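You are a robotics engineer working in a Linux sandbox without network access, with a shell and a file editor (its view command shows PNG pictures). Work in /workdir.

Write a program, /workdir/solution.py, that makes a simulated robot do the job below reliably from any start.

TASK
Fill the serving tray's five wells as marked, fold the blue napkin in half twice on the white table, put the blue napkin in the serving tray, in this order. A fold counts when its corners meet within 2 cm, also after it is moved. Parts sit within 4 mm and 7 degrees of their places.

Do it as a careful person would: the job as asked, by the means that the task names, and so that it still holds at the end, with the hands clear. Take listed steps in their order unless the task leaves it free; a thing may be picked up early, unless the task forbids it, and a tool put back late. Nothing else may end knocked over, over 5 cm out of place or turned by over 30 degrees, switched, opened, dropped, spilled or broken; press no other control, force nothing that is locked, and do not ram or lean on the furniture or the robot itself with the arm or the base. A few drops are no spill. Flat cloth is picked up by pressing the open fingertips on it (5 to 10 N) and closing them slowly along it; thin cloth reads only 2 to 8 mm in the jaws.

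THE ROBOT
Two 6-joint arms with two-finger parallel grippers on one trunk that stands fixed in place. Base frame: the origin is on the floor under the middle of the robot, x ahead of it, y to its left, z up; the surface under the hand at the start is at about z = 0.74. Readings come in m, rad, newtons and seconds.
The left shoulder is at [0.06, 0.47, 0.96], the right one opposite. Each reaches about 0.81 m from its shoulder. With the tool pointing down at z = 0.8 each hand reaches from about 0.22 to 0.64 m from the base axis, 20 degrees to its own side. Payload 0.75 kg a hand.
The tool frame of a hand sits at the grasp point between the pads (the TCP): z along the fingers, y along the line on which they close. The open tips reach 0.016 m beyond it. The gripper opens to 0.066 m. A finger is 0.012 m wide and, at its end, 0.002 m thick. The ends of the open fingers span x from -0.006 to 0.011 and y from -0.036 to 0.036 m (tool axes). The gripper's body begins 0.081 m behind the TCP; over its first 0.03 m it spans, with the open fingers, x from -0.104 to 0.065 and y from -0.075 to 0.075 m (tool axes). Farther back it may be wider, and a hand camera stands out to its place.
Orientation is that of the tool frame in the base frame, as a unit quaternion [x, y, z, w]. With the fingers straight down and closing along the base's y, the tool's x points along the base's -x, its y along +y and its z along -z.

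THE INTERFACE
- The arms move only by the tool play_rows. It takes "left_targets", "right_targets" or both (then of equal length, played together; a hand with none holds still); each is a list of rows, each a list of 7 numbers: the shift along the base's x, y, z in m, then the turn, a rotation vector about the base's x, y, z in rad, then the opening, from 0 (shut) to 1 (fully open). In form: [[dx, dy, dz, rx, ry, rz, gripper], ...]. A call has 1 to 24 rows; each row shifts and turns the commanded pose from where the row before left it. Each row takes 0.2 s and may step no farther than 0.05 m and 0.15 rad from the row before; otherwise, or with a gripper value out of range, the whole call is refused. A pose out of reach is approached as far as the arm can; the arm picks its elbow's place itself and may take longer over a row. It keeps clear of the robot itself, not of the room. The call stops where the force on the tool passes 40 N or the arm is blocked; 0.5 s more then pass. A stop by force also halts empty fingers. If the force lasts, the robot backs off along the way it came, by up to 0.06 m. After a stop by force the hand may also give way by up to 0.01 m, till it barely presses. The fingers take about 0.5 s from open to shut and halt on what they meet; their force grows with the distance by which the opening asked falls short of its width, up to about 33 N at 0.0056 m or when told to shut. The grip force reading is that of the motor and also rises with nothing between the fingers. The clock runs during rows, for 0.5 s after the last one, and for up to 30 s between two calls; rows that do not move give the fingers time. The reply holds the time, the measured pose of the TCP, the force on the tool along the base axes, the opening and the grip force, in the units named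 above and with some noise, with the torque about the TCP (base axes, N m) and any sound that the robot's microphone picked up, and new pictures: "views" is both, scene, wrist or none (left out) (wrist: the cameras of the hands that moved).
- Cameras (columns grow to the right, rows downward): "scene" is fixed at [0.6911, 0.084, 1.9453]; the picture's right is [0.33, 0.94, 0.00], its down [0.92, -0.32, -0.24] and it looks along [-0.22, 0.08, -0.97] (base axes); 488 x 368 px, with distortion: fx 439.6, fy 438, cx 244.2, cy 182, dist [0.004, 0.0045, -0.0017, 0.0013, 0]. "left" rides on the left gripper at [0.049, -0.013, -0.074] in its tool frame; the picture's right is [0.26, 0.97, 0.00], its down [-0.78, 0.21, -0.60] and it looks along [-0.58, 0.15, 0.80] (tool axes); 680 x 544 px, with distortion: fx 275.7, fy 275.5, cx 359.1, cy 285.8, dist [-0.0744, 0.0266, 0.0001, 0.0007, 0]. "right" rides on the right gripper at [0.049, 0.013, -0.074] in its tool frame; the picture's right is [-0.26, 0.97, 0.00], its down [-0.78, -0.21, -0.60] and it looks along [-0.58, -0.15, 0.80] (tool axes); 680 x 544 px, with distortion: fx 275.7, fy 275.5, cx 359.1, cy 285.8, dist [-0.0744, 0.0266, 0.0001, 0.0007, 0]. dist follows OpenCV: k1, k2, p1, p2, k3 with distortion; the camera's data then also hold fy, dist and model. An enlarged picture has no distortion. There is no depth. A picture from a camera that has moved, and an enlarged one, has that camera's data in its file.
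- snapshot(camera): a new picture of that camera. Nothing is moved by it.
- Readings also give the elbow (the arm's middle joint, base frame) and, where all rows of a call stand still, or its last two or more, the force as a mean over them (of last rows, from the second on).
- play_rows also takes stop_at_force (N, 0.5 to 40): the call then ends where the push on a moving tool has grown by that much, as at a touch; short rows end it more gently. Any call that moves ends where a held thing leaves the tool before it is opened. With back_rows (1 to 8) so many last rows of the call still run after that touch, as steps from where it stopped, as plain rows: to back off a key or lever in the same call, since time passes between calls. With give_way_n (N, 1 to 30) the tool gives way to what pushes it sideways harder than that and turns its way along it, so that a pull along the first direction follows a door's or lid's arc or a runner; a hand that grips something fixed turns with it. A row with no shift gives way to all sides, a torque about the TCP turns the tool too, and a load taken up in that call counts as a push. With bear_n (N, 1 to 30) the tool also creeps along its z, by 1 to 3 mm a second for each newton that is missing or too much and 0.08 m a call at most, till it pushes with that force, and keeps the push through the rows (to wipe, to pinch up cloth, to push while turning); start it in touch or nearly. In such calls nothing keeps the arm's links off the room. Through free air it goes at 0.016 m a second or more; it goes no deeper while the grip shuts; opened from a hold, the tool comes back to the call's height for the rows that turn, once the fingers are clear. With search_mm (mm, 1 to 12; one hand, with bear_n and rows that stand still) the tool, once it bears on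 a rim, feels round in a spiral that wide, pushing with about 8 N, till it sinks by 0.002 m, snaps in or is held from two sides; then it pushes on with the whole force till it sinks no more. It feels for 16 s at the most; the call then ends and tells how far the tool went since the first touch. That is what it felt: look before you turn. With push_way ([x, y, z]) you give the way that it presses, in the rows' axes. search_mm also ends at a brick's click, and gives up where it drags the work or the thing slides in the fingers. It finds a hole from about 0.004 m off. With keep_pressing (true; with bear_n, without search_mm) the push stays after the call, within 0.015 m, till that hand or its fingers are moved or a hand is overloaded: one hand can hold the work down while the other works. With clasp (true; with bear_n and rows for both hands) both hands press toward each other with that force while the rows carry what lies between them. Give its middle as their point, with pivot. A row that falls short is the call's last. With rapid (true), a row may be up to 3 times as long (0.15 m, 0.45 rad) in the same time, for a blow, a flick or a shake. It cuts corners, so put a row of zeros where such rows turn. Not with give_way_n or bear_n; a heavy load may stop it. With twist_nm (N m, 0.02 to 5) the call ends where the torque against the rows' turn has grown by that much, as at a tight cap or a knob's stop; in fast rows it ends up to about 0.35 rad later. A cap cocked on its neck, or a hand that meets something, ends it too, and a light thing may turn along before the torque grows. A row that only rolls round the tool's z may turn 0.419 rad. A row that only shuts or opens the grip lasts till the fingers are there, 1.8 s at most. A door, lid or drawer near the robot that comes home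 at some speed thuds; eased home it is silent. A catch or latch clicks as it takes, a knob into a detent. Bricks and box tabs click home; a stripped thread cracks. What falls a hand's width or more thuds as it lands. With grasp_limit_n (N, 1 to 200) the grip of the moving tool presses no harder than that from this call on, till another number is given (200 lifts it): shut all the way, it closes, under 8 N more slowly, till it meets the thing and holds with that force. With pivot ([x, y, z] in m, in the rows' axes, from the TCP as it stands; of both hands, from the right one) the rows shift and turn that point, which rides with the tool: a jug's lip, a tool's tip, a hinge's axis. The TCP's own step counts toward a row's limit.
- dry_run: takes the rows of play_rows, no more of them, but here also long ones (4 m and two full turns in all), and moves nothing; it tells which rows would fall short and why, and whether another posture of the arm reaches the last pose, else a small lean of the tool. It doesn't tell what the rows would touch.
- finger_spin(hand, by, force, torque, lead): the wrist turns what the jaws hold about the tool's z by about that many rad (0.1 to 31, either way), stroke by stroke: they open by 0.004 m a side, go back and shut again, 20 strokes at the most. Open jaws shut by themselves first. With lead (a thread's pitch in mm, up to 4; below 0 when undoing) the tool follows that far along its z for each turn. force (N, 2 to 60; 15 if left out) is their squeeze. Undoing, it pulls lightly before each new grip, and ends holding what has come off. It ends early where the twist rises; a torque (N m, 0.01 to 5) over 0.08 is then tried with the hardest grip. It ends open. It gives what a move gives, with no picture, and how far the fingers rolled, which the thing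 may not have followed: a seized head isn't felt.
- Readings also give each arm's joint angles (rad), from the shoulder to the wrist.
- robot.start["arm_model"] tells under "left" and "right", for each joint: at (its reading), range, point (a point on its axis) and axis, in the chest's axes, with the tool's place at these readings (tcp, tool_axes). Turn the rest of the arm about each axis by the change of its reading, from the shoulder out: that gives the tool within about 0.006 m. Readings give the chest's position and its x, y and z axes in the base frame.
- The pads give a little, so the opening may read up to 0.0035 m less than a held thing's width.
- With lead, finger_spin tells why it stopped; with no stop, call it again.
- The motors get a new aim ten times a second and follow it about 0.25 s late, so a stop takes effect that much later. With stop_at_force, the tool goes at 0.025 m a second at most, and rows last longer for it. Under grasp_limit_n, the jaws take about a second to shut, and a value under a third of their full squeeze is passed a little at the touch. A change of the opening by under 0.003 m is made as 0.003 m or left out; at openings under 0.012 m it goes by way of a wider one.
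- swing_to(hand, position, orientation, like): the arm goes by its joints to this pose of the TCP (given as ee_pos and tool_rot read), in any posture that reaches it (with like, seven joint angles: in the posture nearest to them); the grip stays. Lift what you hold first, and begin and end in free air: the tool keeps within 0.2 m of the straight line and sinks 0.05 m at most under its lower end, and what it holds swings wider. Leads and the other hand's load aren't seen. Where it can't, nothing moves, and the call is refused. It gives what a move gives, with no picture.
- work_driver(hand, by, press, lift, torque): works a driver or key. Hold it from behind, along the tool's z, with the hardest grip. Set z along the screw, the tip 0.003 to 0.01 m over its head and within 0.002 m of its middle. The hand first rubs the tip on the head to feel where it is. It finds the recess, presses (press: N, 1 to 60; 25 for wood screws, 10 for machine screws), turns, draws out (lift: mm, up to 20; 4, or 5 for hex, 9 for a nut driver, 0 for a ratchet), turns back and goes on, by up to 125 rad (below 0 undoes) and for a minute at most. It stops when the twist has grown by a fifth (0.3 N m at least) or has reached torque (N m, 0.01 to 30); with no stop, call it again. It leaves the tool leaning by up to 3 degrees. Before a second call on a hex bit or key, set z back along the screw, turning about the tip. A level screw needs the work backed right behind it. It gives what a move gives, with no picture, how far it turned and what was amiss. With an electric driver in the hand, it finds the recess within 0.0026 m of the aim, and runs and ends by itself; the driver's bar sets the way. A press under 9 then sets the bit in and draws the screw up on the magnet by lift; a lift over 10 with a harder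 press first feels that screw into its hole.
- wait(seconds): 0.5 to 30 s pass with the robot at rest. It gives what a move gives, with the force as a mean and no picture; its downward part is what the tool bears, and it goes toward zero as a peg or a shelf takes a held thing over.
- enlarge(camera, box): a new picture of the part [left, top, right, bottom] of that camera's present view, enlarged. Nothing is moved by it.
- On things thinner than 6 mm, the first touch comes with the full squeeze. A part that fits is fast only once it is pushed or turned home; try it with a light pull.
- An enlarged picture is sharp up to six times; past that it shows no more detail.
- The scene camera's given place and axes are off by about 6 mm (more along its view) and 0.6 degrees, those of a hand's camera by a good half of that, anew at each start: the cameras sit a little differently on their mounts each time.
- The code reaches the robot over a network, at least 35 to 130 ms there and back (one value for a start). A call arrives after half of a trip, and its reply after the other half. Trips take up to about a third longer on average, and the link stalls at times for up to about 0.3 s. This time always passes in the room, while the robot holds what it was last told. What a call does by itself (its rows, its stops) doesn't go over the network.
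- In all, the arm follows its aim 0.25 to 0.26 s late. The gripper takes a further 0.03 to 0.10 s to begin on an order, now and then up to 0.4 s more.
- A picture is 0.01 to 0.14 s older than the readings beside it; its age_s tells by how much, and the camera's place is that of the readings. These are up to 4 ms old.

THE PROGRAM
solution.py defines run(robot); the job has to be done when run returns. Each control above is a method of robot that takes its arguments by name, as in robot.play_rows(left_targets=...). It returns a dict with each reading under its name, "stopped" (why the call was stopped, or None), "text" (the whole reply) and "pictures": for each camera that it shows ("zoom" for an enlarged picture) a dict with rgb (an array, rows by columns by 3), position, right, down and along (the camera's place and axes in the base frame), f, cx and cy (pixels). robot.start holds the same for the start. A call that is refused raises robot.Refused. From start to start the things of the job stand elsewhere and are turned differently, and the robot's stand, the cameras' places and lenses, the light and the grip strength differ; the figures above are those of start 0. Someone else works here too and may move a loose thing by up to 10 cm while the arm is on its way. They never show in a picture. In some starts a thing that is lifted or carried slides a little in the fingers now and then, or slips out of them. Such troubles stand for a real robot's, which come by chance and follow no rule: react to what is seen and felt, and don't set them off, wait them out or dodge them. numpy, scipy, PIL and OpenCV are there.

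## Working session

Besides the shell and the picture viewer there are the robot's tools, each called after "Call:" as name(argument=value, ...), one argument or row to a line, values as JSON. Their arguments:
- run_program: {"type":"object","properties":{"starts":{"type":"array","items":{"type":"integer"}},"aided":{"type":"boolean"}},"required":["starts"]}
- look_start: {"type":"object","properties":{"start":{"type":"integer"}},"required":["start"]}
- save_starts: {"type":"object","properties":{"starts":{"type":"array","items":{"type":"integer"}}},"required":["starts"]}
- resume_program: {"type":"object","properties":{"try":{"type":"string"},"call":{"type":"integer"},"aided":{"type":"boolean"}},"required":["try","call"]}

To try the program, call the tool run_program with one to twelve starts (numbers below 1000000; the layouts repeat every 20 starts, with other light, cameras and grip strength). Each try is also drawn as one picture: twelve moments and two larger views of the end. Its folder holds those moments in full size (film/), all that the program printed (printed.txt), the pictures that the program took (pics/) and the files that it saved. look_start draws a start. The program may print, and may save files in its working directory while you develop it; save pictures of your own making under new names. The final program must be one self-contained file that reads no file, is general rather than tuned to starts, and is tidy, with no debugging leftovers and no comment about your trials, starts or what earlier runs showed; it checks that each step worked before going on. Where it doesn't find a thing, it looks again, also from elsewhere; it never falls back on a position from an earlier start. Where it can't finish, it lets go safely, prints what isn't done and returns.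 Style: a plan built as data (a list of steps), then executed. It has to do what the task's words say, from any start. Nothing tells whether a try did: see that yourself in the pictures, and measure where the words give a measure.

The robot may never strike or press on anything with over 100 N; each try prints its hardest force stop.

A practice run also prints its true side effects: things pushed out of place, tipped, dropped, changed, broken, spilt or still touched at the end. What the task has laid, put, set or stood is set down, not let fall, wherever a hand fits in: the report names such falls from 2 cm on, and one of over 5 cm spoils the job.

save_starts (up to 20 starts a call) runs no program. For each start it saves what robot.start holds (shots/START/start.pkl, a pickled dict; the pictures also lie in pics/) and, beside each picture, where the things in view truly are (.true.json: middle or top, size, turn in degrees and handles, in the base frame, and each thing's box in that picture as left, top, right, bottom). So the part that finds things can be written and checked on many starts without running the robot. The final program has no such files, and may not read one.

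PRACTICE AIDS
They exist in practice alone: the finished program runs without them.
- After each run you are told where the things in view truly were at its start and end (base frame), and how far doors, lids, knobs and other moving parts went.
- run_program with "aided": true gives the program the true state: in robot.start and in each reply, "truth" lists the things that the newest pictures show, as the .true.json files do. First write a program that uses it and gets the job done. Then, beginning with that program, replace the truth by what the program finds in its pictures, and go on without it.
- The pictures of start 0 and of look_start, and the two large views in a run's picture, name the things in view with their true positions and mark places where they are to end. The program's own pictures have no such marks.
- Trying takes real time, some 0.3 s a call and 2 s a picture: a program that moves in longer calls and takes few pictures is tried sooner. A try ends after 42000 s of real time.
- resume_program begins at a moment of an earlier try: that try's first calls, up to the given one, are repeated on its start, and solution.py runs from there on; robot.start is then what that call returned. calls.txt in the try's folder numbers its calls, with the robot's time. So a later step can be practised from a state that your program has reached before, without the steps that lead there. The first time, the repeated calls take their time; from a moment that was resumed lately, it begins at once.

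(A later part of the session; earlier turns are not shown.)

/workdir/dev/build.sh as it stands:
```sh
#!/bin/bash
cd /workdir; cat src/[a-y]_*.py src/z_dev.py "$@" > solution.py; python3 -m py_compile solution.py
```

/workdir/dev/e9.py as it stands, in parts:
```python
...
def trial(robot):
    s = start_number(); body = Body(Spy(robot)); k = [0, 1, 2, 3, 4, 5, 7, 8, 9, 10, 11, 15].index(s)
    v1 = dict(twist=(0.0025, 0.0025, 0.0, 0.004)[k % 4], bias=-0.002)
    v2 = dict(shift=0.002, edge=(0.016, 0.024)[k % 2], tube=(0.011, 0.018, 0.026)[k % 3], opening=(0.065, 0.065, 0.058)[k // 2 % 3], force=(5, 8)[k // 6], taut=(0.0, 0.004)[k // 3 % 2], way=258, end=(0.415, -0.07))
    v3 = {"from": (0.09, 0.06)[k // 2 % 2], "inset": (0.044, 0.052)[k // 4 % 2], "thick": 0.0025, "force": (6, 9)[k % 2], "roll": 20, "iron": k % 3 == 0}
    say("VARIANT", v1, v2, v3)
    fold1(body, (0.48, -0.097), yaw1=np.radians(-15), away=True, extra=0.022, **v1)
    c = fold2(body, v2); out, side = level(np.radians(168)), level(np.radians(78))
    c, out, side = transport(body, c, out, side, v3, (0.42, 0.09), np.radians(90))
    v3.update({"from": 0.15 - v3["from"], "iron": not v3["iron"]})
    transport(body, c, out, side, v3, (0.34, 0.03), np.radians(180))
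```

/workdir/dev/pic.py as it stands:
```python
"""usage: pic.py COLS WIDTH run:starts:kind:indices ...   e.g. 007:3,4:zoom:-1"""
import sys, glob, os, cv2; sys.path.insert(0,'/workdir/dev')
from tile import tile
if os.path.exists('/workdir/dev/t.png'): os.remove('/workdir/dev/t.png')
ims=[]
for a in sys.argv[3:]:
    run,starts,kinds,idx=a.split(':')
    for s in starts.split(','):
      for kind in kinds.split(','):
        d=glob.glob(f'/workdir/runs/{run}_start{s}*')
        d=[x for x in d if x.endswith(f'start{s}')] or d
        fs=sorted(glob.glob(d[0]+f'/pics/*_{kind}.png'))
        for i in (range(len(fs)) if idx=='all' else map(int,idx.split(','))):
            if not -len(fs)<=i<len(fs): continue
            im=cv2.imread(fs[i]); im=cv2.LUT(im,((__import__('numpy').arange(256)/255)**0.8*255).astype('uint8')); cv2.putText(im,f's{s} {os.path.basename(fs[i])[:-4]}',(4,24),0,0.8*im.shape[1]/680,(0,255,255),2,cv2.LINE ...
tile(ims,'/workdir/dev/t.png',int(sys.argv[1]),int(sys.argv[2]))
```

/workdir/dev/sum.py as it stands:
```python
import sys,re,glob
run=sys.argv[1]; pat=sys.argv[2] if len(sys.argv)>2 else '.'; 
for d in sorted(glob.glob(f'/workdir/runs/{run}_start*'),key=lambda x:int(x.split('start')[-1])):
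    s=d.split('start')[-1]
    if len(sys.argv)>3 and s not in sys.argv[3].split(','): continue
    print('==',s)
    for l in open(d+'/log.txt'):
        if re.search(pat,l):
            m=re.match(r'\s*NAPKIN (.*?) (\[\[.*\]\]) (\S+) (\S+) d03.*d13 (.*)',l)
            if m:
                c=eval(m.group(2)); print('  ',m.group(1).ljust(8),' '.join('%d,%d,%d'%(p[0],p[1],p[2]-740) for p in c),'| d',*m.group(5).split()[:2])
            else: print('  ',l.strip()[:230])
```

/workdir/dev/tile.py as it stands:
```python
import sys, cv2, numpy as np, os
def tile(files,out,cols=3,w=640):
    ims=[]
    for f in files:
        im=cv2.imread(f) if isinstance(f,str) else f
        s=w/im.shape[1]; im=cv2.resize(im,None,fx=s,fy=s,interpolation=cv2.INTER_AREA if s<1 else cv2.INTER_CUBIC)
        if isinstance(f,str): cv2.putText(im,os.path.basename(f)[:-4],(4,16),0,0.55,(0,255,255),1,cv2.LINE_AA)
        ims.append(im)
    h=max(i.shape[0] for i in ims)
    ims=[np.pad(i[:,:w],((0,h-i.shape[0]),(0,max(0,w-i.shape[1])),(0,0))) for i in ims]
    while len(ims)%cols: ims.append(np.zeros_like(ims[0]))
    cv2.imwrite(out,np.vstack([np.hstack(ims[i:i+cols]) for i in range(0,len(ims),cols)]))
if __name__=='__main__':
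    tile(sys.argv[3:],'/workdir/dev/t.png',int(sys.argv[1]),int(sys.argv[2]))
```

```bash
cd /workdir; sed -i 's/way=258, end=(0.415, -0.07)/way=265, end=(0.425, -0.088)/; s/level(np.radians(168)), level(np.radians(78))/level(np.radians(175)), level(np.radians(85))/' dev/e9.py; dev/build.sh dev/base.py dev/nip.py dev/e9.py; python3 -c "import solution"
```

```text
(no output)
```

Call:
run_program(
  starts=[0,1,2,3,4,5,7,8,9,10,11,15],
  aided=true,
)

```text
start 0: the program ran to its end; ended at 147 s after 62 calls; force stops 0; side effects: none; picture: runs/020_start0/film.png
truly, at the start (base frame, m): serving tray middle [0.568, 0.34, 0.756], turned 86.0 degrees; juice glass middle [0.585, 0.424, 0.786], turned 86.0 degrees; green dip pot middle [0.676, 0.372, 0.769], turned 86.0 degrees; yellow butter pot middle [0.668, 0.272, 0.767], turned 86.0 degrees; white salt shaker middle [0.571, 0.245, 0.773], turned 86.0 degrees; black pepper shaker middle [0.578, 0.329, 0.773], turned 86.0 degrees; blue napkin middle [0.445, -0.02, 0.74], its own corners [[0.261, 0.169, 0.741], [0.259, -0.194, 0.741], [0.62, -0.203, 0.741], [0.622, 0.161, 0.741]], 100% lying open; white table top [0.52, 0.13, 0.74], turned -90.0 degrees; serving tray top [0.61, 0.337, 0.746], turned 86.0 degrees
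truly, at the end (base frame, m): serving tray middle [0.574, 0.366, 0.756], turned 82.0 degrees; juice glass middle [0.595, 0.449, 0.786], turned 82.0 degrees; green dip pot middle [0.683, 0.391, 0.769], turned 82.0 degrees; yellow butter pot middle [0.669, 0.292, 0.767], turned 82.0 degrees; white salt shaker middle [0.57, 0.27, 0.773], turned 82.0 degrees; black pepper shaker middle [0.582, 0.354, 0.773], turned 82.0 degrees; blue napkin middle [0.442, 0.013, 0.76], its own corners [[0.353, 0.114, 0.741], [0.33, 0.068, 0.741], [0.501, 0.066, 0.755], [0.549, 0.034, 0.741]], 22% lying open; white table top [0.52, 0.13, 0.74], turned -90.0 degrees; serving tray top [0.615, 0.36, 0.746], turned 82.0 degrees; yellow screw cap middle [0.28, -0.493, 0.757], turned 0.0 degrees; red screw cap middle [0.28, -0.428, 0.757], turned 0.0 degrees; blue screw cap middle [0.28, -0.558, 0.757], turned 0.0 degrees; white dripper middle [0.355, -0.501, 0.76], turned 0.0 degrees; white dripper middle [0.355, -0.453, 0.76], turned 0.0 degrees; white dripper middle [0.355, -0.549, 0.76], turned 0.0 degrees; dripper stand middle [0.355, -0.525, 0.748], turned -90.0 degrees

start 1: the program ran to its end; ended at 153 s after 65 calls; force stops 0; side effects: none; picture: runs/020_start1/film.png
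truly, at the start (base frame, m): serving tray middle [0.503, 0.396, 0.756], turned -98.0 degrees; juice glass middle [0.481, 0.313, 0.786], turned -98.0 degrees; green dip pot middle [0.393, 0.371, 0.769], turned -98.0 degrees; yellow butter pot middle [0.407, 0.47, 0.767], turned -98.0 degrees; white salt shaker middle [0.506, 0.492, 0.773], turned -98.0 degrees; black pepper shaker middle [0.494, 0.407, 0.773], turned -98.0 degrees; blue napkin middle [0.485, -0.081, 0.74], its own corners [[0.329, 0.131, 0.741], [0.28, -0.227, 0.741], [0.633, -0.286, 0.741], [0.685, 0.074, 0.741]], 100% lying open; white table top [0.52, 0.13, 0.74], turned -90.0 degrees; serving tray top [0.462, 0.402, 0.746], turned -98.0 degrees
truly, at the end (base frame, m): serving tray middle [0.503, 0.396, 0.756], turned -98.0 degrees; juice glass middle [0.481, 0.313, 0.786], turned -98.0 degrees; green dip pot middle [0.393, 0.371, 0.769], turned -98.0 degrees; yellow butter pot middle [0.407, 0.47, 0.767], turned -98.0 degrees; white salt shaker middle [0.506, 0.492, 0.773], turned -98.0 degrees; black pepper shaker middle [0.494, 0.407, 0.773], turned -98.0 degrees; blue napkin middle [0.336, 0.036, 0.752], its own corners [[0.235, 0.076, 0.741], [0.314, 0.032, 0.74], [0.234, 0.06, 0.748], [0.272, 0.095, 0.741]], 21% lying open; white table top [0.52, 0.13, 0.74], turned -90.0 degrees; serving tray top [0.462, 0.402, 0.746], turned -98.0 degrees; yellow screw cap middle [0.28, -0.493, 0.757], turned 0.0 degrees; red screw cap middle [0.28, -0.428, 0.757], turned 0.0 degrees; blue screw cap middle [0.28, -0.558, 0.757], turned 0.0 degrees; white dripper middle [0.355, -0.501, 0.76], turned 0.0 degrees; white dripper middle [0.355, -0.453, 0.76], turned 0.0 degrees; white dripper middle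 [0.355, -0.549, 0.76], turned 0.0 degrees; dripper stand middle [0.355, -0.525, 0.748], turned -90.0 degrees

start 2: the program ran to its end; ended at 154 s after 63 calls; force stops 0; side effects: none; picture: runs/020_start2/film.png
truly, at the start (base frame, m): serving tray middle [0.565, 0.343, 0.756], turned -88.0 degrees; juice glass middle [0.557, 0.258, 0.786], turned -88.0 degrees; green dip pot middle [0.461, 0.3, 0.769], turned -88.0 degrees; yellow butter pot middle [0.458, 0.4, 0.767], turned -88.0 degrees; white salt shaker middle [0.552, 0.438, 0.773], turned -88.0 degrees; black pepper shaker middle [0.554, 0.353, 0.773], turned -88.0 degrees; blue napkin middle [0.442, -0.074, 0.74], its own corners [[0.27, 0.125, 0.741], [0.247, -0.237, 0.741], [0.606, -0.266, 0.741], [0.628, 0.096, 0.741]], 100% lying open; white table top [0.52, 0.13, 0.74], turned -90.0 degrees; serving tray top [0.523, 0.342, 0.746], turned -88.0 degrees
truly, at the end (base frame, m): serving tray middle [0.565, 0.343, 0.756], turned -88.0 degrees; juice glass middle [0.557, 0.258, 0.786], turned -88.0 degrees; green dip pot middle [0.461, 0.3, 0.769], turned -88.0 degrees; yellow butter pot middle [0.458, 0.4, 0.767], turned -88.0 degrees; white salt shaker middle [0.552, 0.438, 0.773], turned -88.0 degrees; black pepper shaker middle [0.554, 0.353, 0.773], turned -88.0 degrees; blue napkin middle [0.437, -0.002, 0.76], its own corners [[0.339, 0.05, 0.741], [0.498, 0.038, 0.741], [0.504, -0.005, 0.741], [0.535, -0.041, 0.748]], 19% lying open; white table top [0.52, 0.13, 0.74], turned -90.0 degrees; serving tray top [0.523, 0.342, 0.746], turned -88.0 degrees; yellow screw cap middle [0.28, -0.493, 0.757], turned 0.0 degrees; red screw cap middle [0.28, -0.428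, 0.757], turned 0.0 degrees; blue screw cap middle [0.28, -0.558, 0.757], turned 0.0 degrees; white dripper middle [0.355, -0.501, 0.76], turned 0.0 degrees; white dripper middle [0.355, -0.453, 0.76], turned 0.0 degrees; white dripper middle [0.355, -0.549, 0.76], turned 0.0 degrees; dripper stand middle [0.355, -0.525, 0.748], turned -90.0 degrees

start 3: the program ran to its end; ended at 156 s after 60 calls; force stops 0; side effects: none; picture: runs/020_start3/film.png
truly, at the start (base frame, m): serving tray middle [0.558, 0.372, 0.756], turned -77.0 degrees; juice glass middle [0.567, 0.287, 0.786], turned -77.0 degrees; green dip pot middle [0.464, 0.31, 0.769], turned -77.0 degrees; yellow butter pot middle [0.442, 0.408, 0.767], turned -77.0 degrees; white salt shaker middle [0.527, 0.463, 0.773], turned -77.0 degrees; black pepper shaker middle [0.546, 0.38, 0.773], turned -77.0 degrees; blue napkin middle [0.495, -0.02, 0.74], its own corners [[0.311, 0.169, 0.741], [0.309, -0.194, 0.741], [0.67, -0.203, 0.741], [0.672, 0.161, 0.741]], 100% lying open; white table top [0.57, 0.13, 0.74], turned -90.0 degrees; serving tray top [0.517, 0.363, 0.746], turned -77.0 degrees
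truly, at the end (base frame, m): serving tray middle [0.563, 0.383, 0.756], turned -80.0 degrees; juice glass middle [0.568, 0.297, 0.786], turned -80.0 degrees; green dip pot middle [0.467, 0.325, 0.769], turned -80.0 degrees; yellow butter pot middle [0.45, 0.424, 0.767], turned -80.0 degrees; white salt shaker middle [0.537, 0.474, 0.773], turned -80.0 degrees; black pepper shaker middle [0.552, 0.391, 0.773], turned -80.0 degrees; blue napkin middle [0.44, 0.003, 0.753], its own corners [[0.302, 0.1, 0.741], [0.348, 0.06, 0.741], [0.575, 0.009, 0.741], [0.575, -0.014, 0.758]], 27% lying open; white table top [0.57, 0.13, 0.74], turned -90.0 degrees; serving tray top [0.523, 0.376, 0.746], turned -80.0 degrees; yellow screw cap middle [0.33, -0.493, 0.757], turned 0.0 degrees; red screw cap middle [0.33, -0.428, 0.757], turned 0.0 degrees; blue screw cap middle [0.33, -0.558, 0.757], turned 0.0 degrees; white dripper middle [0.405, -0.501, 0.76], turned 0.0 degrees; white dripper middle [0.405, -0.453, 0.76], turned 0.0 degrees; green screw cap middle [0.33, -0.623, 0.757], turned 0.0 degrees; white dripper middle [0.405, -0.549, 0.76], turned 0.0 degrees

start 4: the program ran to its end; ended at 151 s after 63 calls; force stops 0; side effects: none; picture: runs/020_start4/film.png
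truly, at the start (base frame, m): serving tray middle [0.465, 0.354, 0.756], turned -94.0 degrees; juice glass middle [0.45, 0.27, 0.786], turned -94.0 degrees; green dip pot middle [0.358, 0.321, 0.769], turned -94.0 degrees; yellow butter pot middle [0.364, 0.421, 0.767], turned -94.0 degrees; white salt shaker middle [0.461, 0.45, 0.773], turned -94.0 degrees; black pepper shaker middle [0.456, 0.365, 0.773], turned -94.0 degrees; blue napkin middle [0.477, -0.009, 0.74], its own corners [[0.269, 0.152, 0.741], [0.318, -0.206, 0.741], [0.675, -0.165, 0.741], [0.626, 0.194, 0.741]], 100% lying open; white table top [0.57, 0.13, 0.74], turned -90.0 degrees; serving tray top [0.424, 0.357, 0.746], turned -94.0 degrees
truly, at the end (base frame, m): serving tray middle [0.465, 0.354, 0.756], turned -94.0 degrees; juice glass middle [0.45, 0.27, 0.786], turned -94.0 degrees; green dip pot middle [0.358, 0.321, 0.769], turned -94.0 degrees; yellow butter pot middle [0.364, 0.421, 0.767], turned -94.0 degrees; white salt shaker middle [0.461, 0.45, 0.773], turned -94.0 degrees; black pepper shaker middle [0.456, 0.365, 0.773], turned -94.0 degrees; blue napkin middle [0.366, 0.015, 0.749], its own corners [[0.28, 0.099, 0.741], [0.283, 0.055, 0.741], [0.287, 0.067, 0.741], [0.289, 0.089, 0.742]], 24% lying open; white table top [0.57, 0.13, 0.74], turned -90.0 degrees; serving tray top [0.424, 0.357, 0.746], turned -94.0 degrees; yellow screw cap middle [0.33, -0.493, 0.757], turned 0.0 degrees; blue screw cap middle [0.33, -0.558, 0.757], turned 0.0 degrees; red screw cap middle [0.33, -0.428, 0.757], turned 0.0 degrees; green screw cap middle [0.33, -0.623, 0.757], turned 0.0 degrees; white dripper middle [0.405, -0.501, 0.76], turned 0.0 degrees; white dripper middle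 [0.405, -0.549, 0.76], turned 0.0 degrees; white dripper middle [0.405, -0.453, 0.76], turned 0.0 degrees

start 5: the program ran to its end; ended at 151 s after 62 calls; force stops 0; side effects: none; picture: runs/020_start5/film.png
truly, at the start (base frame, m): serving tray middle [0.476, 0.392, 0.756], turned 81.0 degrees; juice glass middle [0.499, 0.475, 0.786], turned 81.0 degrees; green dip pot middle [0.586, 0.416, 0.769], turned 81.0 degrees; yellow butter pot middle [0.57, 0.317, 0.767], turned 81.0 degrees; white salt shaker middle [0.471, 0.297, 0.773], turned 81.0 degrees; black pepper shaker middle [0.484, 0.381, 0.773], turned 81.0 degrees; blue napkin middle [0.479, -0.053, 0.74], its own corners [[0.296, 0.136, 0.741], [0.293, -0.227, 0.741], [0.653, -0.236, 0.741], [0.656, 0.127, 0.741]], 100% lying open; white table top [0.57, 0.13, 0.74], turned -90.0 degrees; serving tray top [0.517, 0.386, 0.746], turned 81.0 degrees
truly, at the end (base frame, m): serving tray middle [0.476, 0.392, 0.756], turned 81.0 degrees; juice glass middle [0.499, 0.475, 0.786], turned 81.0 degrees; green dip pot middle [0.586, 0.416, 0.769], turned 81.0 degrees; yellow butter pot middle [0.57, 0.317, 0.767], turned 81.0 degrees; white salt shaker middle [0.471, 0.297, 0.773], turned 81.0 degrees; black pepper shaker middle [0.484, 0.381, 0.773], turned 81.0 degrees; blue napkin middle [0.329, 0.008, 0.748], its own corners [[0.231, 0.079, 0.726], [0.299, 0.007, 0.741], [0.251, 0.091, 0.74], [0.238, 0.09, 0.726]], 24% lying open; white table top [0.57, 0.13, 0.74], turned -90.0 degrees; serving tray top [0.517, 0.386, 0.746], turned 81.0 degrees; yellow screw cap middle [0.33, -0.493, 0.757], turned 0.0 degrees; blue screw cap middle [0.33, -0.558, 0.757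], turned 0.0 degrees; red screw cap middle [0.33, -0.428, 0.757], turned 0.0 degrees; green screw cap middle [0.33, -0.623, 0.757], turned 0.0 degrees; white dripper middle [0.405, -0.501, 0.76], turned 0.0 degrees; white dripper middle [0.405, -0.549, 0.76], turned 0.0 degrees; white dripper middle [0.405, -0.597, 0.76], turned 0.0 degrees

start 7: the program ran to its end; ended at 42 s after 15 calls; force stops 0; side effects: none; picture: runs/020_start7/film.png
truly, at the start (base frame, m): serving tray middle [0.461, 0.385, 0.756], turned 177.0 degrees; juice glass middle [0.377, 0.399, 0.786], turned 177.0 degrees; green dip pot middle [0.427, 0.492, 0.769], turned 177.0 degrees; yellow butter pot middle [0.526, 0.487, 0.767], turned 177.0 degrees; white salt shaker middle [0.557, 0.39, 0.773], turned 177.0 degrees; black pepper shaker middle [0.472, 0.394, 0.773], turned 177.0 degrees; blue napkin middle [0.481, -0.078, 0.74], its own corners [[0.306, 0.119, 0.741], [0.288, -0.244, 0.741], [0.647, -0.268, 0.741], [0.665, 0.094, 0.741]], 100% lying open; white table top [0.57, 0.13, 0.74], turned -90.0 degrees; serving tray top [0.463, 0.426, 0.746], turned 177.0 degrees
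truly, at the end (base frame, m): serving tray middle [0.461, 0.385, 0.756], turned 177.0 degrees; juice glass middle [0.377, 0.399, 0.786], turned 177.0 degrees; green dip pot middle [0.427, 0.492, 0.769], turned 177.0 degrees; yellow butter pot middle [0.526, 0.487, 0.767], turned 177.0 degrees; white salt shaker middle [0.557, 0.39, 0.773], turned 177.0 degrees; black pepper shaker middle [0.472, 0.394, 0.773], turned 177.0 degrees; blue napkin middle [0.458, -0.138, 0.741], its own corners [[0.378, 0.056, 0.741], [0.36, -0.307, 0.741], [0.371, -0.317, 0.741], [0.387, 0.045, 0.741]], 52% lying open; white table top [0.57, 0.13, 0.74], turned -90.0 degrees; yellow screw cap middle [0.33, -0.493, 0.757], turned 0.0 degrees; blue screw cap middle [0.33, -0.558, 0.757], turned 0.0 degrees; red screw cap middle [0.33, -0.428, 0.757], turned 0.0 degrees; green screw cap middle [0.33, -0.623, 0.757], turned 0.0 degrees; white dripper middle [0.405, -0.501, 0.76], turned 0.0 degrees; white dripper middle [0.405, -0.453, 0.76], turned 0.0 degrees; white dripper middle [0.405, -0.549, 0.76], turned 0.0 degrees; dripper stand middle [0.405, -0.525, 0.748], turned -90.0 degrees

start 8: the program ran to its end; ended at 37 s after 16 calls; force stops 0; side effects: none; picture: runs/020_start8/film.png
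truly, at the start (base frame, m): serving tray middle [0.453, 0.354, 0.756], turned -94.0 degrees; juice glass middle [0.437, 0.27, 0.786], turned -94.0 degrees; green dip pot middle [0.346, 0.321, 0.769], turned -94.0 degrees; yellow butter pot middle [0.352, 0.421, 0.767], turned -94.0 degrees; white salt shaker middle [0.449, 0.45, 0.773], turned -94.0 degrees; black pepper shaker middle [0.444, 0.365, 0.773], turned -94.0 degrees; blue napkin middle [0.424, -0.084, 0.74], its own corners [[0.265, 0.126, 0.741], [0.219, -0.234, 0.741], [0.575, -0.287, 0.741], [0.621, 0.074, 0.741]], 100% lying open; white table top [0.52, 0.08, 0.74], turned -90.0 degrees; serving tray top [0.412, 0.357, 0.746], turned -94.0 degrees
truly, at the end (base frame, m): serving tray middle [0.453, 0.354, 0.756], turned -94.0 degrees; juice glass middle [0.437, 0.27, 0.786], turned -94.0 degrees; green dip pot middle [0.346, 0.321, 0.769], turned -94.0 degrees; yellow butter pot middle [0.352, 0.421, 0.767], turned -94.0 degrees; white salt shaker middle [0.449, 0.45, 0.773], turned -94.0 degrees; black pepper shaker middle [0.444, 0.365, 0.773], turned -94.0 degrees; blue napkin middle [0.418, -0.075, 0.743], its own corners [[0.381, 0.123, 0.742], [0.297, -0.227, 0.742], [0.328, -0.229, 0.741], [0.391, 0.113, 0.741]], 48% lying open; white table top [0.52, 0.08, 0.74], turned -90.0 degrees; serving tray top [0.412, 0.357, 0.746], turned -94.0 degrees; red screw cap middle [0.28, -0.478, 0.757], turned 0.0 degrees; yellow screw cap middle [0.28, -0.543, 0.757], turned 0.0 degrees; white dripper middle [0.355, -0.503, 0.76], turned 0.0 degrees; white dripper middle [0.355, -0.551, 0.76], turned 0.0 degrees; blue screw cap middle [0.28, -0.608, 0.757], turned 0.0 degrees; white dripper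 middle [0.355, -0.599, 0.76], turned 0.0 degrees; dripper stand middle [0.355, -0.575, 0.748], turned -90.0 degrees

start 9: the program ran to its end; ended at 150 s after 64 calls; force stops 0; side effects: none; picture: runs/020_start9/film.png
truly, at the start (base frame, m): serving tray middle [0.446, 0.347, 0.756], turned -91.0 degrees; juice glass middle [0.434, 0.262, 0.786], turned -91.0 degrees; green dip pot middle [0.34, 0.309, 0.769], turned -91.0 degrees; yellow butter pot middle [0.342, 0.409, 0.767], turned -91.0 degrees; white salt shaker middle [0.438, 0.442, 0.773], turned -91.0 degrees; black pepper shaker middle [0.436, 0.357, 0.773], turned -91.0 degrees; blue napkin middle [0.462, -0.107, 0.74], its own corners [[0.293, 0.095, 0.741], [0.264, -0.267, 0.741], [0.623, -0.302, 0.741], [0.651, 0.06, 0.741]], 100% lying open; white table top [0.52, 0.08, 0.74], turned -90.0 degrees; serving tray top [0.405, 0.348, 0.746], turned -91.0 degrees
truly, at the end (base frame, m): serving tray middle [0.447, 0.345, 0.756], turned -91.0 degrees; juice glass middle [0.435, 0.261, 0.786], turned -91.0 degrees; green dip pot middle [0.341, 0.307, 0.769], turned -91.0 degrees; yellow butter pot middle [0.343, 0.407, 0.767], turned -91.0 degrees; white salt shaker middle [0.438, 0.441, 0.773], turned -91.0 degrees; black pepper shaker middle [0.437, 0.356, 0.773], turned -91.0 degrees; blue napkin middle [0.383, 0.024, 0.748], its own corners [[0.303, 0.117, 0.741], [0.321, 0.034, 0.744], [0.289, 0.112, 0.741], [0.292, 0.106, 0.742]], 24% lying open; white table top [0.52, 0.08, 0.74], turned -90.0 degrees; serving tray top [0.405, 0.346, 0.746], turned -91.0 degrees; red screw cap middle [0.28, -0.478, 0.757], turned 0.0 degrees; yellow screw cap middle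 [0.28, -0.543, 0.757], turned 0.0 degrees; white dripper middle [0.355, -0.503, 0.76], turned 0.0 degrees; blue screw cap middle [0.28, -0.608, 0.757], turned 0.0 degrees; white dripper middle [0.355, -0.551, 0.76], turned 0.0 degrees; white dripper middle [0.355, -0.599, 0.76], turned 0.0 degrees; dripper stand middle [0.355, -0.575, 0.748], turned -90.0 degrees

start 10: the program ran to its end; ended at 152 s after 60 calls; force stops 0; side effects: none; picture: runs/020_start10/film.png
truly, at the start (base frame, m): serving tray middle [0.608, 0.373, 0.756], turned -12.0 degrees; juice glass middle [0.69, 0.347, 0.786], turned -12.0 degrees; green dip pot middle [0.627, 0.263, 0.769], turned -12.0 degrees; yellow butter pot middle [0.529, 0.283, 0.767], turned -12.0 degrees; white salt shaker middle [0.513, 0.383, 0.773], turned -12.0 degrees; black pepper shaker middle [0.597, 0.366, 0.773], turned -12.0 degrees; blue napkin middle [0.506, -0.069, 0.74], its own corners [[0.336, 0.132, 0.741], [0.309, -0.229, 0.741], [0.667, -0.263, 0.741], [0.695, 0.099, 0.741]], 100% lying open; white table top [0.57, 0.13, 0.74], turned -90.0 degrees; serving tray top [0.6, 0.333, 0.746], turned -12.0 degrees
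truly, at the end (base frame, m): serving tray middle [0.608, 0.373, 0.756], turned -12.0 degrees; juice glass middle [0.69, 0.347, 0.786], turned -12.0 degrees; green dip pot middle [0.627, 0.263, 0.769], turned -12.0 degrees; yellow butter pot middle [0.529, 0.283, 0.767], turned -12.0 degrees; white salt shaker middle [0.513, 0.383, 0.773], turned -12.0 degrees; black pepper shaker middle [0.597, 0.366, 0.773], turned -12.0 degrees; blue napkin middle [0.456, 0.012, 0.756], its own corners [[0.385, 0.098, 0.753], [0.415, 0.069, 0.741], [0.474, -0.003, 0.741], [0.56, 0.089, 0.741]], 27% lying open; white table top [0.57, 0.13, 0.74], turned -90.0 degrees; serving tray top [0.6, 0.333, 0.746], turned -12.0 degrees; yellow screw cap middle [0.33, -0.493, 0.757], turned 0.0 degrees; red screw cap middle [0.33, -0.428, 0.757], turned 0.0 degrees; blue screw cap middle [0.33, -0.558, 0.757], turned 0.0 degrees; white dripper middle [0.405, -0.501, 0.76], turned 0.0 degrees; white dripper middle [0.405, -0.549, 0.76], turned 0.0 degrees; green screw cap middle [0.33, -0.623, 0.757], turned 0.0 degrees; dripper stand middle [0.405, -0.525, 0.748], turned -90.0 degrees

start 11: the program ran to its end; ended at 162 s after 62 calls; force stops 0; side effects: none; picture: runs/020_start11/film.png
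truly, at the start (base frame, m): serving tray middle [0.527, 0.384, 0.756], turned 85.0 degrees; juice glass middle [0.544, 0.468, 0.786], turned 85.0 degrees; green dip pot middle [0.635, 0.415, 0.769], turned 85.0 degrees; yellow butter pot middle [0.627, 0.316, 0.767], turned 85.0 degrees; white salt shaker middle [0.529, 0.289, 0.773], turned 85.0 degrees; black pepper shaker middle [0.536, 0.373, 0.773], turned 85.0 degrees; blue napkin middle [0.467, -0.003, 0.74], its own corners [[0.259, 0.158, 0.741], [0.308, -0.202, 0.741], [0.665, -0.159, 0.741], [0.616, 0.201, 0.741]], 100% lying open; white table top [0.52, 0.18, 0.74], turned -90.0 degrees; serving tray top [0.569, 0.381, 0.746], turned 85.0 degrees
truly, at the end (base frame, m): serving tray middle [0.527, 0.384, 0.756], turned 85.0 degrees; juice glass middle [0.544, 0.468, 0.786], turned 85.0 degrees; green dip pot middle [0.635, 0.415, 0.769], turned 85.0 degrees; yellow butter pot middle [0.627, 0.316, 0.767], turned 85.0 degrees; white salt shaker middle [0.529, 0.289, 0.773], turned 85.0 degrees; black pepper shaker middle [0.536, 0.373, 0.773], turned 85.0 degrees; blue napkin middle [0.317, 0.021, 0.746], its own corners [[0.248, 0.127, 0.741], [0.278, 0.061, 0.74], [0.257, 0.126, 0.741], [0.251, 0.112, 0.741]], 25% lying open; white table top [0.52, 0.18, 0.74], turned -90.0 degrees; serving tray top [0.569, 0.381, 0.746], turned 85.0 degrees; blue screw cap middle [0.28, -0.508, 0.757], turned 0.0 degrees; green screw cap middle [0.28, -0.573, 0.757], turned 0.0 degrees; yellow screw cap middle [0.28, -0.443, 0.757], turned 0.0 degrees; white dripper middle [0.355, -0.499, 0.76], turned 0.0 degrees; white dripper middle [0.355, -0.547, 0.76], turned 0.0 degrees; white dripper middle [0.355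, -0.451, 0.76], turned 0.0 degrees; dripper stand middle [0.355, -0.475, 0.748], turned -90.0 degrees

start 15: the program ran to its end; ended at 166 s after 67 calls; force stops 0; side effects: none; picture: runs/020_start15/film.png
truly, at the start (base frame, m): serving tray middle [0.538, 0.354, 0.756], turned 87.0 degrees; juice glass middle [0.553, 0.438, 0.786], turned 87.0 degrees; green dip pot middle [0.645, 0.388, 0.769], turned 87.0 degrees; yellow butter pot middle [0.639, 0.288, 0.767], turned 87.0 degrees; white salt shaker middle [0.543, 0.258, 0.773], turned 87.0 degrees; black pepper shaker middle [0.547, 0.343, 0.773], turned 87.0 degrees; blue napkin middle [0.495, -0.02, 0.74], its own corners [[0.311, 0.169, 0.741], [0.309, -0.194, 0.741], [0.67, -0.203, 0.741], [0.672, 0.161, 0.741]], 100% lying open; white table top [0.57, 0.13, 0.74], turned -90.0 degrees; serving tray top [0.579, 0.351, 0.746], turned 87.0 degrees
truly, at the end (base frame, m): serving tray middle [0.538, 0.354, 0.756], turned 87.0 degrees; juice glass middle [0.553, 0.438, 0.786], turned 87.0 degrees; green dip pot middle [0.645, 0.388, 0.769], turned 87.0 degrees; yellow butter pot middle [0.639, 0.288, 0.767], turned 87.0 degrees; white salt shaker middle [0.543, 0.258, 0.773], turned 87.0 degrees; black pepper shaker middle [0.547, 0.343, 0.773], turned 87.0 degrees; blue napkin middle [0.342, 0.029, 0.751], its own corners [[0.315, 0.104, 0.74], [0.345, 0.016, 0.742], [0.332, 0.111, 0.741], [0.329, 0.095, 0.741]], 23% lying open; white table top [0.57, 0.13, 0.74], turned -90.0 degrees; serving tray top [0.579, 0.351, 0.746], turned 87.0 degrees; yellow screw cap middle [0.33, -0.493, 0.757], turned 0.0 degrees; blue screw cap middle [0.33, -0.558, 0.757],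 turned 0.0 degrees; red screw cap middle [0.33, -0.428, 0.757], turned 0.0 degrees; green screw cap middle [0.33, -0.623, 0.757], turned 0.0 degrees; white dripper middle [0.405, -0.501, 0.76], turned 0.0 degrees; white dripper middle [0.405, -0.549, 0.76], turned 0.0 degrees; dripper stand middle [0.405, -0.525, 0.748], turned -90.0 degrees
```

```bash
cd /workdir; python3 dev/sum.py 020 'VARIANT|PAIRS|SPREAD|TROUBLE|leans|middle off' | sed "s/'//g; s/, /,/g" | cut -c1-230
```

```text
== 0
   VARIANT {twist: 0.0025,bias: -0.002} {shift: 0.002,edge: 0.016,tube: 0.011,opening: 0.065,force: 5,taut: 0.0,way: 265,end: (0.425,-0.088)} {from: 0.09,inset: 0.044,thick: 0.0025,force: 6,r
   PAIRS fold1 left T-B [9.8 5.9] right T-B [10.8  6.2]
   corners seen [371.4 122.9] [ 268.1 -240. ] truth [ 373.2  121.4  272.5 -229.5  275.5 -241.6  376.2  110.3] middle off 0.0
   leans [13. -1.]
   PAIRS lifted left T-B [21.5 -2.2] right T-B [10.4 11.3]
   SPREAD fold2 201 [[-6,65,1],[-38,86,2],[8,-110,1],[36,-40,1]]
   SPREAD nipped 198 [[-19,73,1],[-54,70,2],[25,-112,1],[47,-30,1]]
   SPREAD raised 191 [[-16,75,26],[-42,69,28],[13,-112,1],[45,-32,1]]
   SPREAD laid 155 [[5,54,4],[-30,65,1],[-11,-89,1],[36,-30,1]]
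   SPREAD moved 189 [[5,66,1],[-26,79,1],[-13,-109,0],[33,-36,2]]
   SPREAD nipped 141 [[7,33,22],[-29,60,6],[-16,-80,0],[38,-12,1]]
   SPREAD raised 137 [[2,35,46],[-38,52,35],[-10,-77,0],[46,-10,1]]
   SPREAD laid 217 [[40,88,20],[-2,91,5],[-2,-65,13],[-36,-114,1]]
   SPREAD moved 223 [[44,81,1],[-2,104,1],[-5,-68,15],[-37,-116,1]]
== 1
   VARIANT {twist: 0.0025,bias: -0.002} {shift: 0.002,edge: 0.024,tube: 0.018,opening: 0.065,force: 5,taut: 0.0,way: 265,end: (0.425,-0.088)} {from: 0.09,inset: 0.044,thick: 0.0025,force: 9,r
   PAIRS fold1 left T-B [-6.  11.8] right T-B [ -3.7 -24.5]
   corners seen [387.8 126.1] [ 267.8 -221.6] truth [ 387.1  121.7  292.9 -229.9  271.  -218.4  400.2  123.4] middle off -0.4
   leans [19. -2.]
   PAIRS lifted left T-B [0.4 5.4] right T-B [ -2.7 -24.2]
   SPREAD fold2 39 [[7,13,2],[-15,-19,1],[4,-2,1],[5,8,1]]
   SPREAD nipped 30 [[1,6,12],[-13,-11,3],[3,5,13],[9,-1,19]]
   SPREAD raised 26 [[-8,7,16],[-3,-13,1],[10,0,8],[1,6,12]]
   SPREAD laid 54 [[-11,14,1],[-22,-8,0],[1,-5,1],[32,-1,1]]
   SPREAD moved 59 [[-4,22,1],[-26,-10,2],[-2,-7,1],[32,-6,1]]
   SPREAD nipped 56 [[-6,28,1],[-22,-22,0],[0,-9,1],[28,3,1]]
   SPREAD raised 42 [[-9,8,20],[-11,-19,1],[6,0,9],[14,11,15]]
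   SPREAD laid 79 [[10,23,1],[-33,-44,0],[-10,28,5],[33,-7,1]]
   SPREAD moved 91 [[11,29,1],[-35,-50,0],[-5,30,8],[29,-9,1]]
== 2
   VARIANT {twist: 0.0,bias: -0.002} {shift: 0.002,edge: 0.016,tube: 0.026,opening: 0.065,force: 5,taut: 0.0,way: 265,end: (0.425,-0.088)} {from: 0.06,inset: 0.044,thick: 0.0025,force: 6,roll
   PAIRS fold1 left T-B [12.4  7.9] right T-B [10.5  7.3]
   corners seen [385.  123.2] [ 278.4 -239.3] truth [ 387.   122.5  283.1 -229.8  287.2 -242.   391.1  108.3] middle off 0.6
   leans [20.  1.]
   PAIRS lifted left T-B [17.3  2. ] right T-B [16.6  8.1]
   SPREAD fold2 155 [[-3,59,1],[-27,66,1],[-3,-88,1],[33,-37,12]]
   SPREAD nipped 114 [[-5,48,1],[-35,35,5],[5,-66,1],[34,-17,11]]
   SPREAD raised 113 [[0,44,38],[-32,38,32],[1,-62,1],[30,-20,11]]
   SPREAD laid 190 [[-12,76,1],[-41,72,3],[18,-47,1],[36,-101,21]]
   SPREAD moved 193 [[-9,86,1],[-43,61,1],[17,-46,1],[35,-101,21]]
   SPREAD nipped 205 [[29,94,1],[-17,56,1],[0,-45,1],[-12,-106,20]]
   SPREAD raised 173 [[15,72,12],[-8,63,1],[3,-37,1],[-9,-99,20]]
   SPREAD laid 216 [[39,131,0],[25,-29,3],[-14,-34,1],[-50,-67,7]]
   SPREAD moved 219 [[39,132,1],[28,-29,1],[-16,-35,1],[-52,-67,8]]
== 3
   VARIANT {twist: 0.004,bias: -0.002} {shift: 0.002,edge: 0.024,tube: 0.011,opening: 0.065,force: 5,taut: 0.004,way: 265,end: (0.425,-0.088)} {from: 0.06,inset: 0.044,thick: 0.0025,force: 9,
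   PAIRS fold1 left T-B [9.8 2. ] right T-B [9.6 6.1]
   corners seen [385.9 123.8] [ 273.3 -233.5] truth [ 388.5  122.7  278.  -223.5  281.  -234.5  387.5  112.7] middle off -0.5
   leans [23. -5.]
   PAIRS lifted left T-B [10.8  2.3] right T-B [7.  4.3]
   SPREAD fold2 171 [[-13,68,6],[-31,82,1],[-6,-87,1],[50,-63,1]]
   SPREAD nipped 141 [[-1,64,27],[-45,56,1],[-3,-75,1],[49,-45,1]]
   SPREAD raised 133 [[13,44,48],[-38,61,36],[-14,-65,1],[39,-40,1]]
   SPREAD laid 183 [[-16,65,11],[-64,62,3],[40,-40,2],[40,-88,9]]
   SPREAD moved 190 [[-16,67,1],[-64,68,1],[40,-43,2],[40,-91,9]]
   SPREAD nipped 152 [[-22,39,38],[-70,34,1],[42,-13,2],[49,-60,9]]
   SPREAD raised 154 [[-26,14,54],[-76,32,33],[48,0,2],[54,-47,9]]
   SPREAD laid 265 [[67,120,28],[18,111,1],[-31,-115,1],[-54,-115,18]]
   SPREAD moved 296 [[61,148,1],[21,102,1],[-30,-125,1],[-53,-125,18]]
== 4
   VARIANT {twist: 0.0025,bias: -0.002} {shift: 0.002,edge: 0.016,tube: 0.018,opening: 0.058,force: 5,taut: 0.004,way: 265,end: (0.425,-0.088)} {from: 0.09,inset: 0.052,thick: 0.0025,force: 6,
   PAIRS fold1 left T-B [12.4  4.8] right T-B [11.8  2.6]
   corners seen [386.6 131. ] [ 302.8 -236.3] truth [ 389.2  130.6  308.  -227.3  307.9 -239.4  391.1  117.5] middle off 1.0
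   leans [20. -3.]
   PAIRS lifted left T-B [17.  -2.4] right T-B [14.9  7.4]
   SPREAD fold2 31 [[17,-1,1],[-12,9,1],[-9,-2,1],[3,-6,2]]
   SPREAD nipped 49 [[22,-1,11],[-26,2,1],[0,3,1],[3,-4,16]]
   SPREAD raised 29 [[14,-1,16],[-12,6,26],[-6,0,9],[4,-5,26]]
   SPREAD laid 34 [[14,9,1],[-7,-5,2],[-18,-2,1],[12,-2,4]]
   SPREAD moved 46 [[22,7,1],[-9,-3,2],[-24,0,1],[11,-3,5]]
   SPREAD nipped 56 [[26,-7,24],[-25,4,5],[-11,10,10],[10,-6,27]]
   SPREAD raised 62 [[30,-10,61],[-28,7,50],[-17,10,56],[15,-7,64]]
   SPREAD laid 43 [[20,0,9],[-22,2,1],[-9,4,1],[12,-5,14]]
   SPREAD moved 44 [[22,5,1],[-23,2,1],[-11,-2,1],[12,-4,2]]
== 5
   VARIANT {twist: 0.0025,bias: -0.002} {shift: 0.002,edge: 0.024,tube: 0.026,opening: 0.058,force: 5,taut: 0.004,way: 265,end: (0.425,-0.088)} {from: 0.09,inset: 0.052,thick: 0.0025,force: 9,
   PAIRS fold1 left T-B [-6.3 13.9] right T-B [ -5.8 -22.7]
   corners seen [385.7 145. ] [ 275.3 -207.4] truth [ 384.3  140.2  298.6 -214.8  278.6 -202.5  399.4  142. ] middle off -0.4
   leans [21.  3.]
   PAIRS lifted left T-B [-11.   15.6] right T-B [ -0. -21.]
   SPREAD fold2 26 [[5,4,2],[-13,-13,0],[-1,7,1],[8,2,1]]
   SPREAD nipped 23 [[-1,3,12],[-4,-14,5],[-1,5,1],[7,6,1]]
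   SPREAD raised 63 [[23,-34,39],[-9,6,1],[-10,15,31],[-4,14,31]]
   SPREAD laid 59 [[17,-26,20],[-18,-13,1],[3,12,1],[-2,27,1]]
   SPREAD moved 55 [[13,-26,11],[-22,-13,0],[3,11,1],[6,28,1]]
   SPREAD nipped 69 [[31,-20,38],[-17,-14,2],[-5,12,1],[-9,23,1]]
   SPREAD raised 81 [[27,-33,68],[-11,2,6],[-7,12,38],[-8,20,36]]
   SPREAD laid 110 [[36,12,40],[-51,-42,0],[15,9,0],[0,21,1]]
   SPREAD moved 105 [[13,24,-14],[-61,-44,1],[24,3,0],[24,17,-14]]
== 7
   VARIANT {twist: 0.0,bias: -0.002} {shift: 0.002,edge: 0.016,tube: 0.011,opening: 0.065,force: 8,taut: 0.0,way: 265,end: (0.425,-0.088)} {from: 0.06,inset: 0.052,thick: 0.0025,force: 6,roll
   PAIRS fold1 left T-B [10.6  9.6] right T-B [ 9.5 11.5]
   corners seen [372.3  54.4] [ 351.6 -319.1] truth [ 373.1   54.8  353.3 -309.4  364.3 -319.5  382.1   43.7] middle off -0.1
   TROUBLE no crease spots
== 8
   VARIANT {twist: 0.004,bias: -0.002} {shift: 0.002,edge: 0.024,tube: 0.018,opening: 0.065,force: 8,taut: 0.0,way: 265,end: (0.425,-0.088)} {from: 0.06,inset: 0.052,thick: 0.0025,force: 9,ro
   PAIRS fold1 left T-B [ 7.2 12.1] right T-B [-5.7 30.5]
   corners seen [374.9 128. ] [ 285.7 -221.7] truth [ 374.7  126.5  289.9 -223.3  320.9 -225.4  384.7  116.5] middle off 1.4
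   TROUBLE no crease spots
== 9
   VARIANT {twist: 0.0025,bias: -0.002} {shift: 0.002,edge: 0.016,tube: 0.026,opening: 0.065,force: 8,taut: 0.0,way: 265,end: (0.425,-0.088)} {from: 0.09,inset: 0.044,thick: 0.0025,force: 6,r
   PAIRS fold1 left T-B [-0.3  1. ] right T-B [ -4.3 -20.1]
   corners seen [382.6 135.8] [ 274.4 -210.6] truth [ 389.4  133.5  295.5 -216.   277.6 -205.9  390.4  133.5] middle off -1.7
   leans [15. -1.]
   PAIRS lifted left T-B [ 4.9 -5.8] right T-B [ -3.2 -27.1]
   SPREAD fold2 41 [[-2,6,2],[6,-26,1],[5,8,1],[-9,13,2]]
   SPREAD nipped 36 [[-7,1,9],[15,-18,4],[4,11,1],[-12,6,1]]
   SPREAD raised 44 [[-6,-1,30],[19,-11,1],[1,9,23],[-14,4,26]]
   SPREAD laid 68 [[17,0,2],[-47,-9,1],[21,4,1],[10,4,2]]
   SPREAD moved 74 [[17,0,2],[-51,-6,1],[23,3,1],[12,3,1]]
   SPREAD nipped 84 [[12,-1,9],[-48,-24,17],[25,14,1],[11,11,1]]
   SPREAD raised 83 [[17,4,47],[-47,-29,51],[20,15,30],[9,11,35]]
   SPREAD laid 78 [[26,0,8],[-48,-24,17],[8,15,1],[13,10,2]]
   SPREAD moved 85 [[25,-2,1],[-58,-19,4],[20,12,1],[14,9,2]]
== 10
   VARIANT {twist: 0.0025,bias: -0.002} {shift: 0.002,edge: 0.024,tube: 0.011,opening: 0.065,force: 8,taut: 0.004,way: 265,end: (0.425,-0.088)} {from: 0.09,inset: 0.044,thick: 0.0025,force: 9,
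   PAIRS fold1 left T-B [11.5  3.7] right T-B [10.3  7.6]
   corners seen [370.8 113.6] [ 255.4 -245. ] truth [ 372.8  113.7  260.7 -235.5  264.7 -247.6  372.8  101.6] middle off -0.2
   leans [15.  1.]
   PAIRS lifted left T-B [6.5 9.5] right T-B [11.3 14.2]
   SPREAD fold2 192 [[12,88,1],[-37,69,3],[-51,-93,0],[75,-64,1]]
   SPREAD nipped 183 [[-2,88,2],[-28,71,1],[-49,-89,1],[79,-71,1]]
   SPREAD raised 174 [[-7,85,5],[-32,60,1],[-44,-80,1],[83,-64,1]]
   SPREAD laid 183 [[-8,101,1],[-25,11,4],[-41,-78,1],[73,-34,1]]
   SPREAD moved 183 [[-3,101,1],[-26,11,4],[-43,-78,1],[71,-34,1]]
   SPREAD nipped 174 [[-11,95,9],[-35,-1,1],[-30,-78,1],[75,-16,1]]
   SPREAD raised 162 [[-32,85,16],[-40,5,1],[-16,-76,1],[89,-14,1]]
   SPREAD laid 188 [[30,82,15],[6,43,1],[-65,-19,1],[28,-106,1]]
   SPREAD moved 177 [[35,74,13],[6,44,1],[-67,-16,1],[26,-102,1]]
== 11
   VARIANT {twist: 0.0,bias: -0.002} {shift: 0.002,edge: 0.016,tube: 0.018,opening: 0.058,force: 8,taut: 0.004,way: 265,end: (0.425,-0.088)} {from: 0.06,inset: 0.044,thick: 0.0025,force: 6,ro
   PAIRS fold1 left T-B [10.2  4. ] right T-B [9.9 4.9]
   corners seen [381.6 151.8] [ 279.9 -202.5] truth [ 383.8  150.6  284.4 -194.5  286.4 -205.3  384.8  139.7] middle off 0.8
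   leans [15.  3.]
   PAIRS lifted left T-B [16.7 -4.4] right T-B [11.5  6.4]
   SPREAD fold2 34 [[12,2,1],[-22,3,1],[10,-3,1],[1,-2,2]]
   SPREAD nipped 56 [[20,-25,22],[-24,6,8],[4,18,19],[1,1,31]]
   SPREAD raised 58 [[17,-27,61],[-25,10,46],[5,20,53],[3,-2,70]]
   SPREAD laid 56 [[17,-26,31],[-23,0,1],[4,17,6],[2,9,20]]
   SPREAD moved 41 [[13,2,1],[-27,0,1],[10,1,1],[4,-4,2]]
   SPREAD nipped 39 [[13,0,14],[-23,1,1],[12,3,1],[-2,-4,6]]
   SPREAD raised 72 [[26,-24,60],[-31,9,33],[4,18,36],[1,-4,58]]
   SPREAD laid 67 [[10,15,1],[-35,-29,0],[21,7,1],[3,8,3]]
   SPREAD moved 72 [[20,10,1],[-45,-19,0],[19,2,1],[5,7,1]]
== 15
   VARIANT {twist: 0.004,bias: -0.002} {shift: 0.002,edge: 0.024,tube: 0.026,opening: 0.058,force: 8,taut: 0.004,way: 265,end: (0.425,-0.088)} {from: 0.06,inset: 0.044,thick: 0.0025,force: 9,
   PAIRS fold1 left T-B [-3.6  8.3] right T-B [ -3.  -27.1]
   corners seen [393.1 124.4] [ 279.5 -224. ] truth [ 392.3  119.1  310.5 -233.8  285.7 -222.5  401.3  120. ] middle off 0.8
   leans [16.  6.]
   PAIRS lifted left T-B [7.3 0.2] right T-B [ -5.9 -27.9]
   SPREAD fold2 41 [[10,5,2],[-8,-24,0],[-1,2,1],[0,16,1]]
   SPREAD nipped 33 [[9,2,25],[4,-17,0],[-1,5,1],[-12,10,1]]
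   SPREAD raised 43 [[16,1,40],[4,-13,1],[-1,4,22],[-19,8,26]]
   SPREAD laid 26 [[6,5,1],[-5,-17,1],[4,2,0],[-5,9,1]]
   SPREAD moved 28 [[8,6,1],[-8,-17,1],[1,1,1],[-2,10,1]]
   SPREAD nipped 21 [[9,2,5],[-1,-11,1],[-1,1,1],[-8,8,1]]
   SPREAD raised 47 [[14,1,47],[8,-8,1],[-7,0,25],[-15,7,25]]
   SPREAD laid 100 [[20,22,0],[-56,-42,2],[24,7,1],[13,13,1]]
   SPREAD moved 96 [[23,15,0],[-65,-14,2],[29,-2,1],[13,1,1]]
```

```bash
cd /workdir; python3 dev/pic.py 4 480 020:0,1,2,3,4,5,9,10,11,15,7,8:zoom:2
```

```text
(no output)
```

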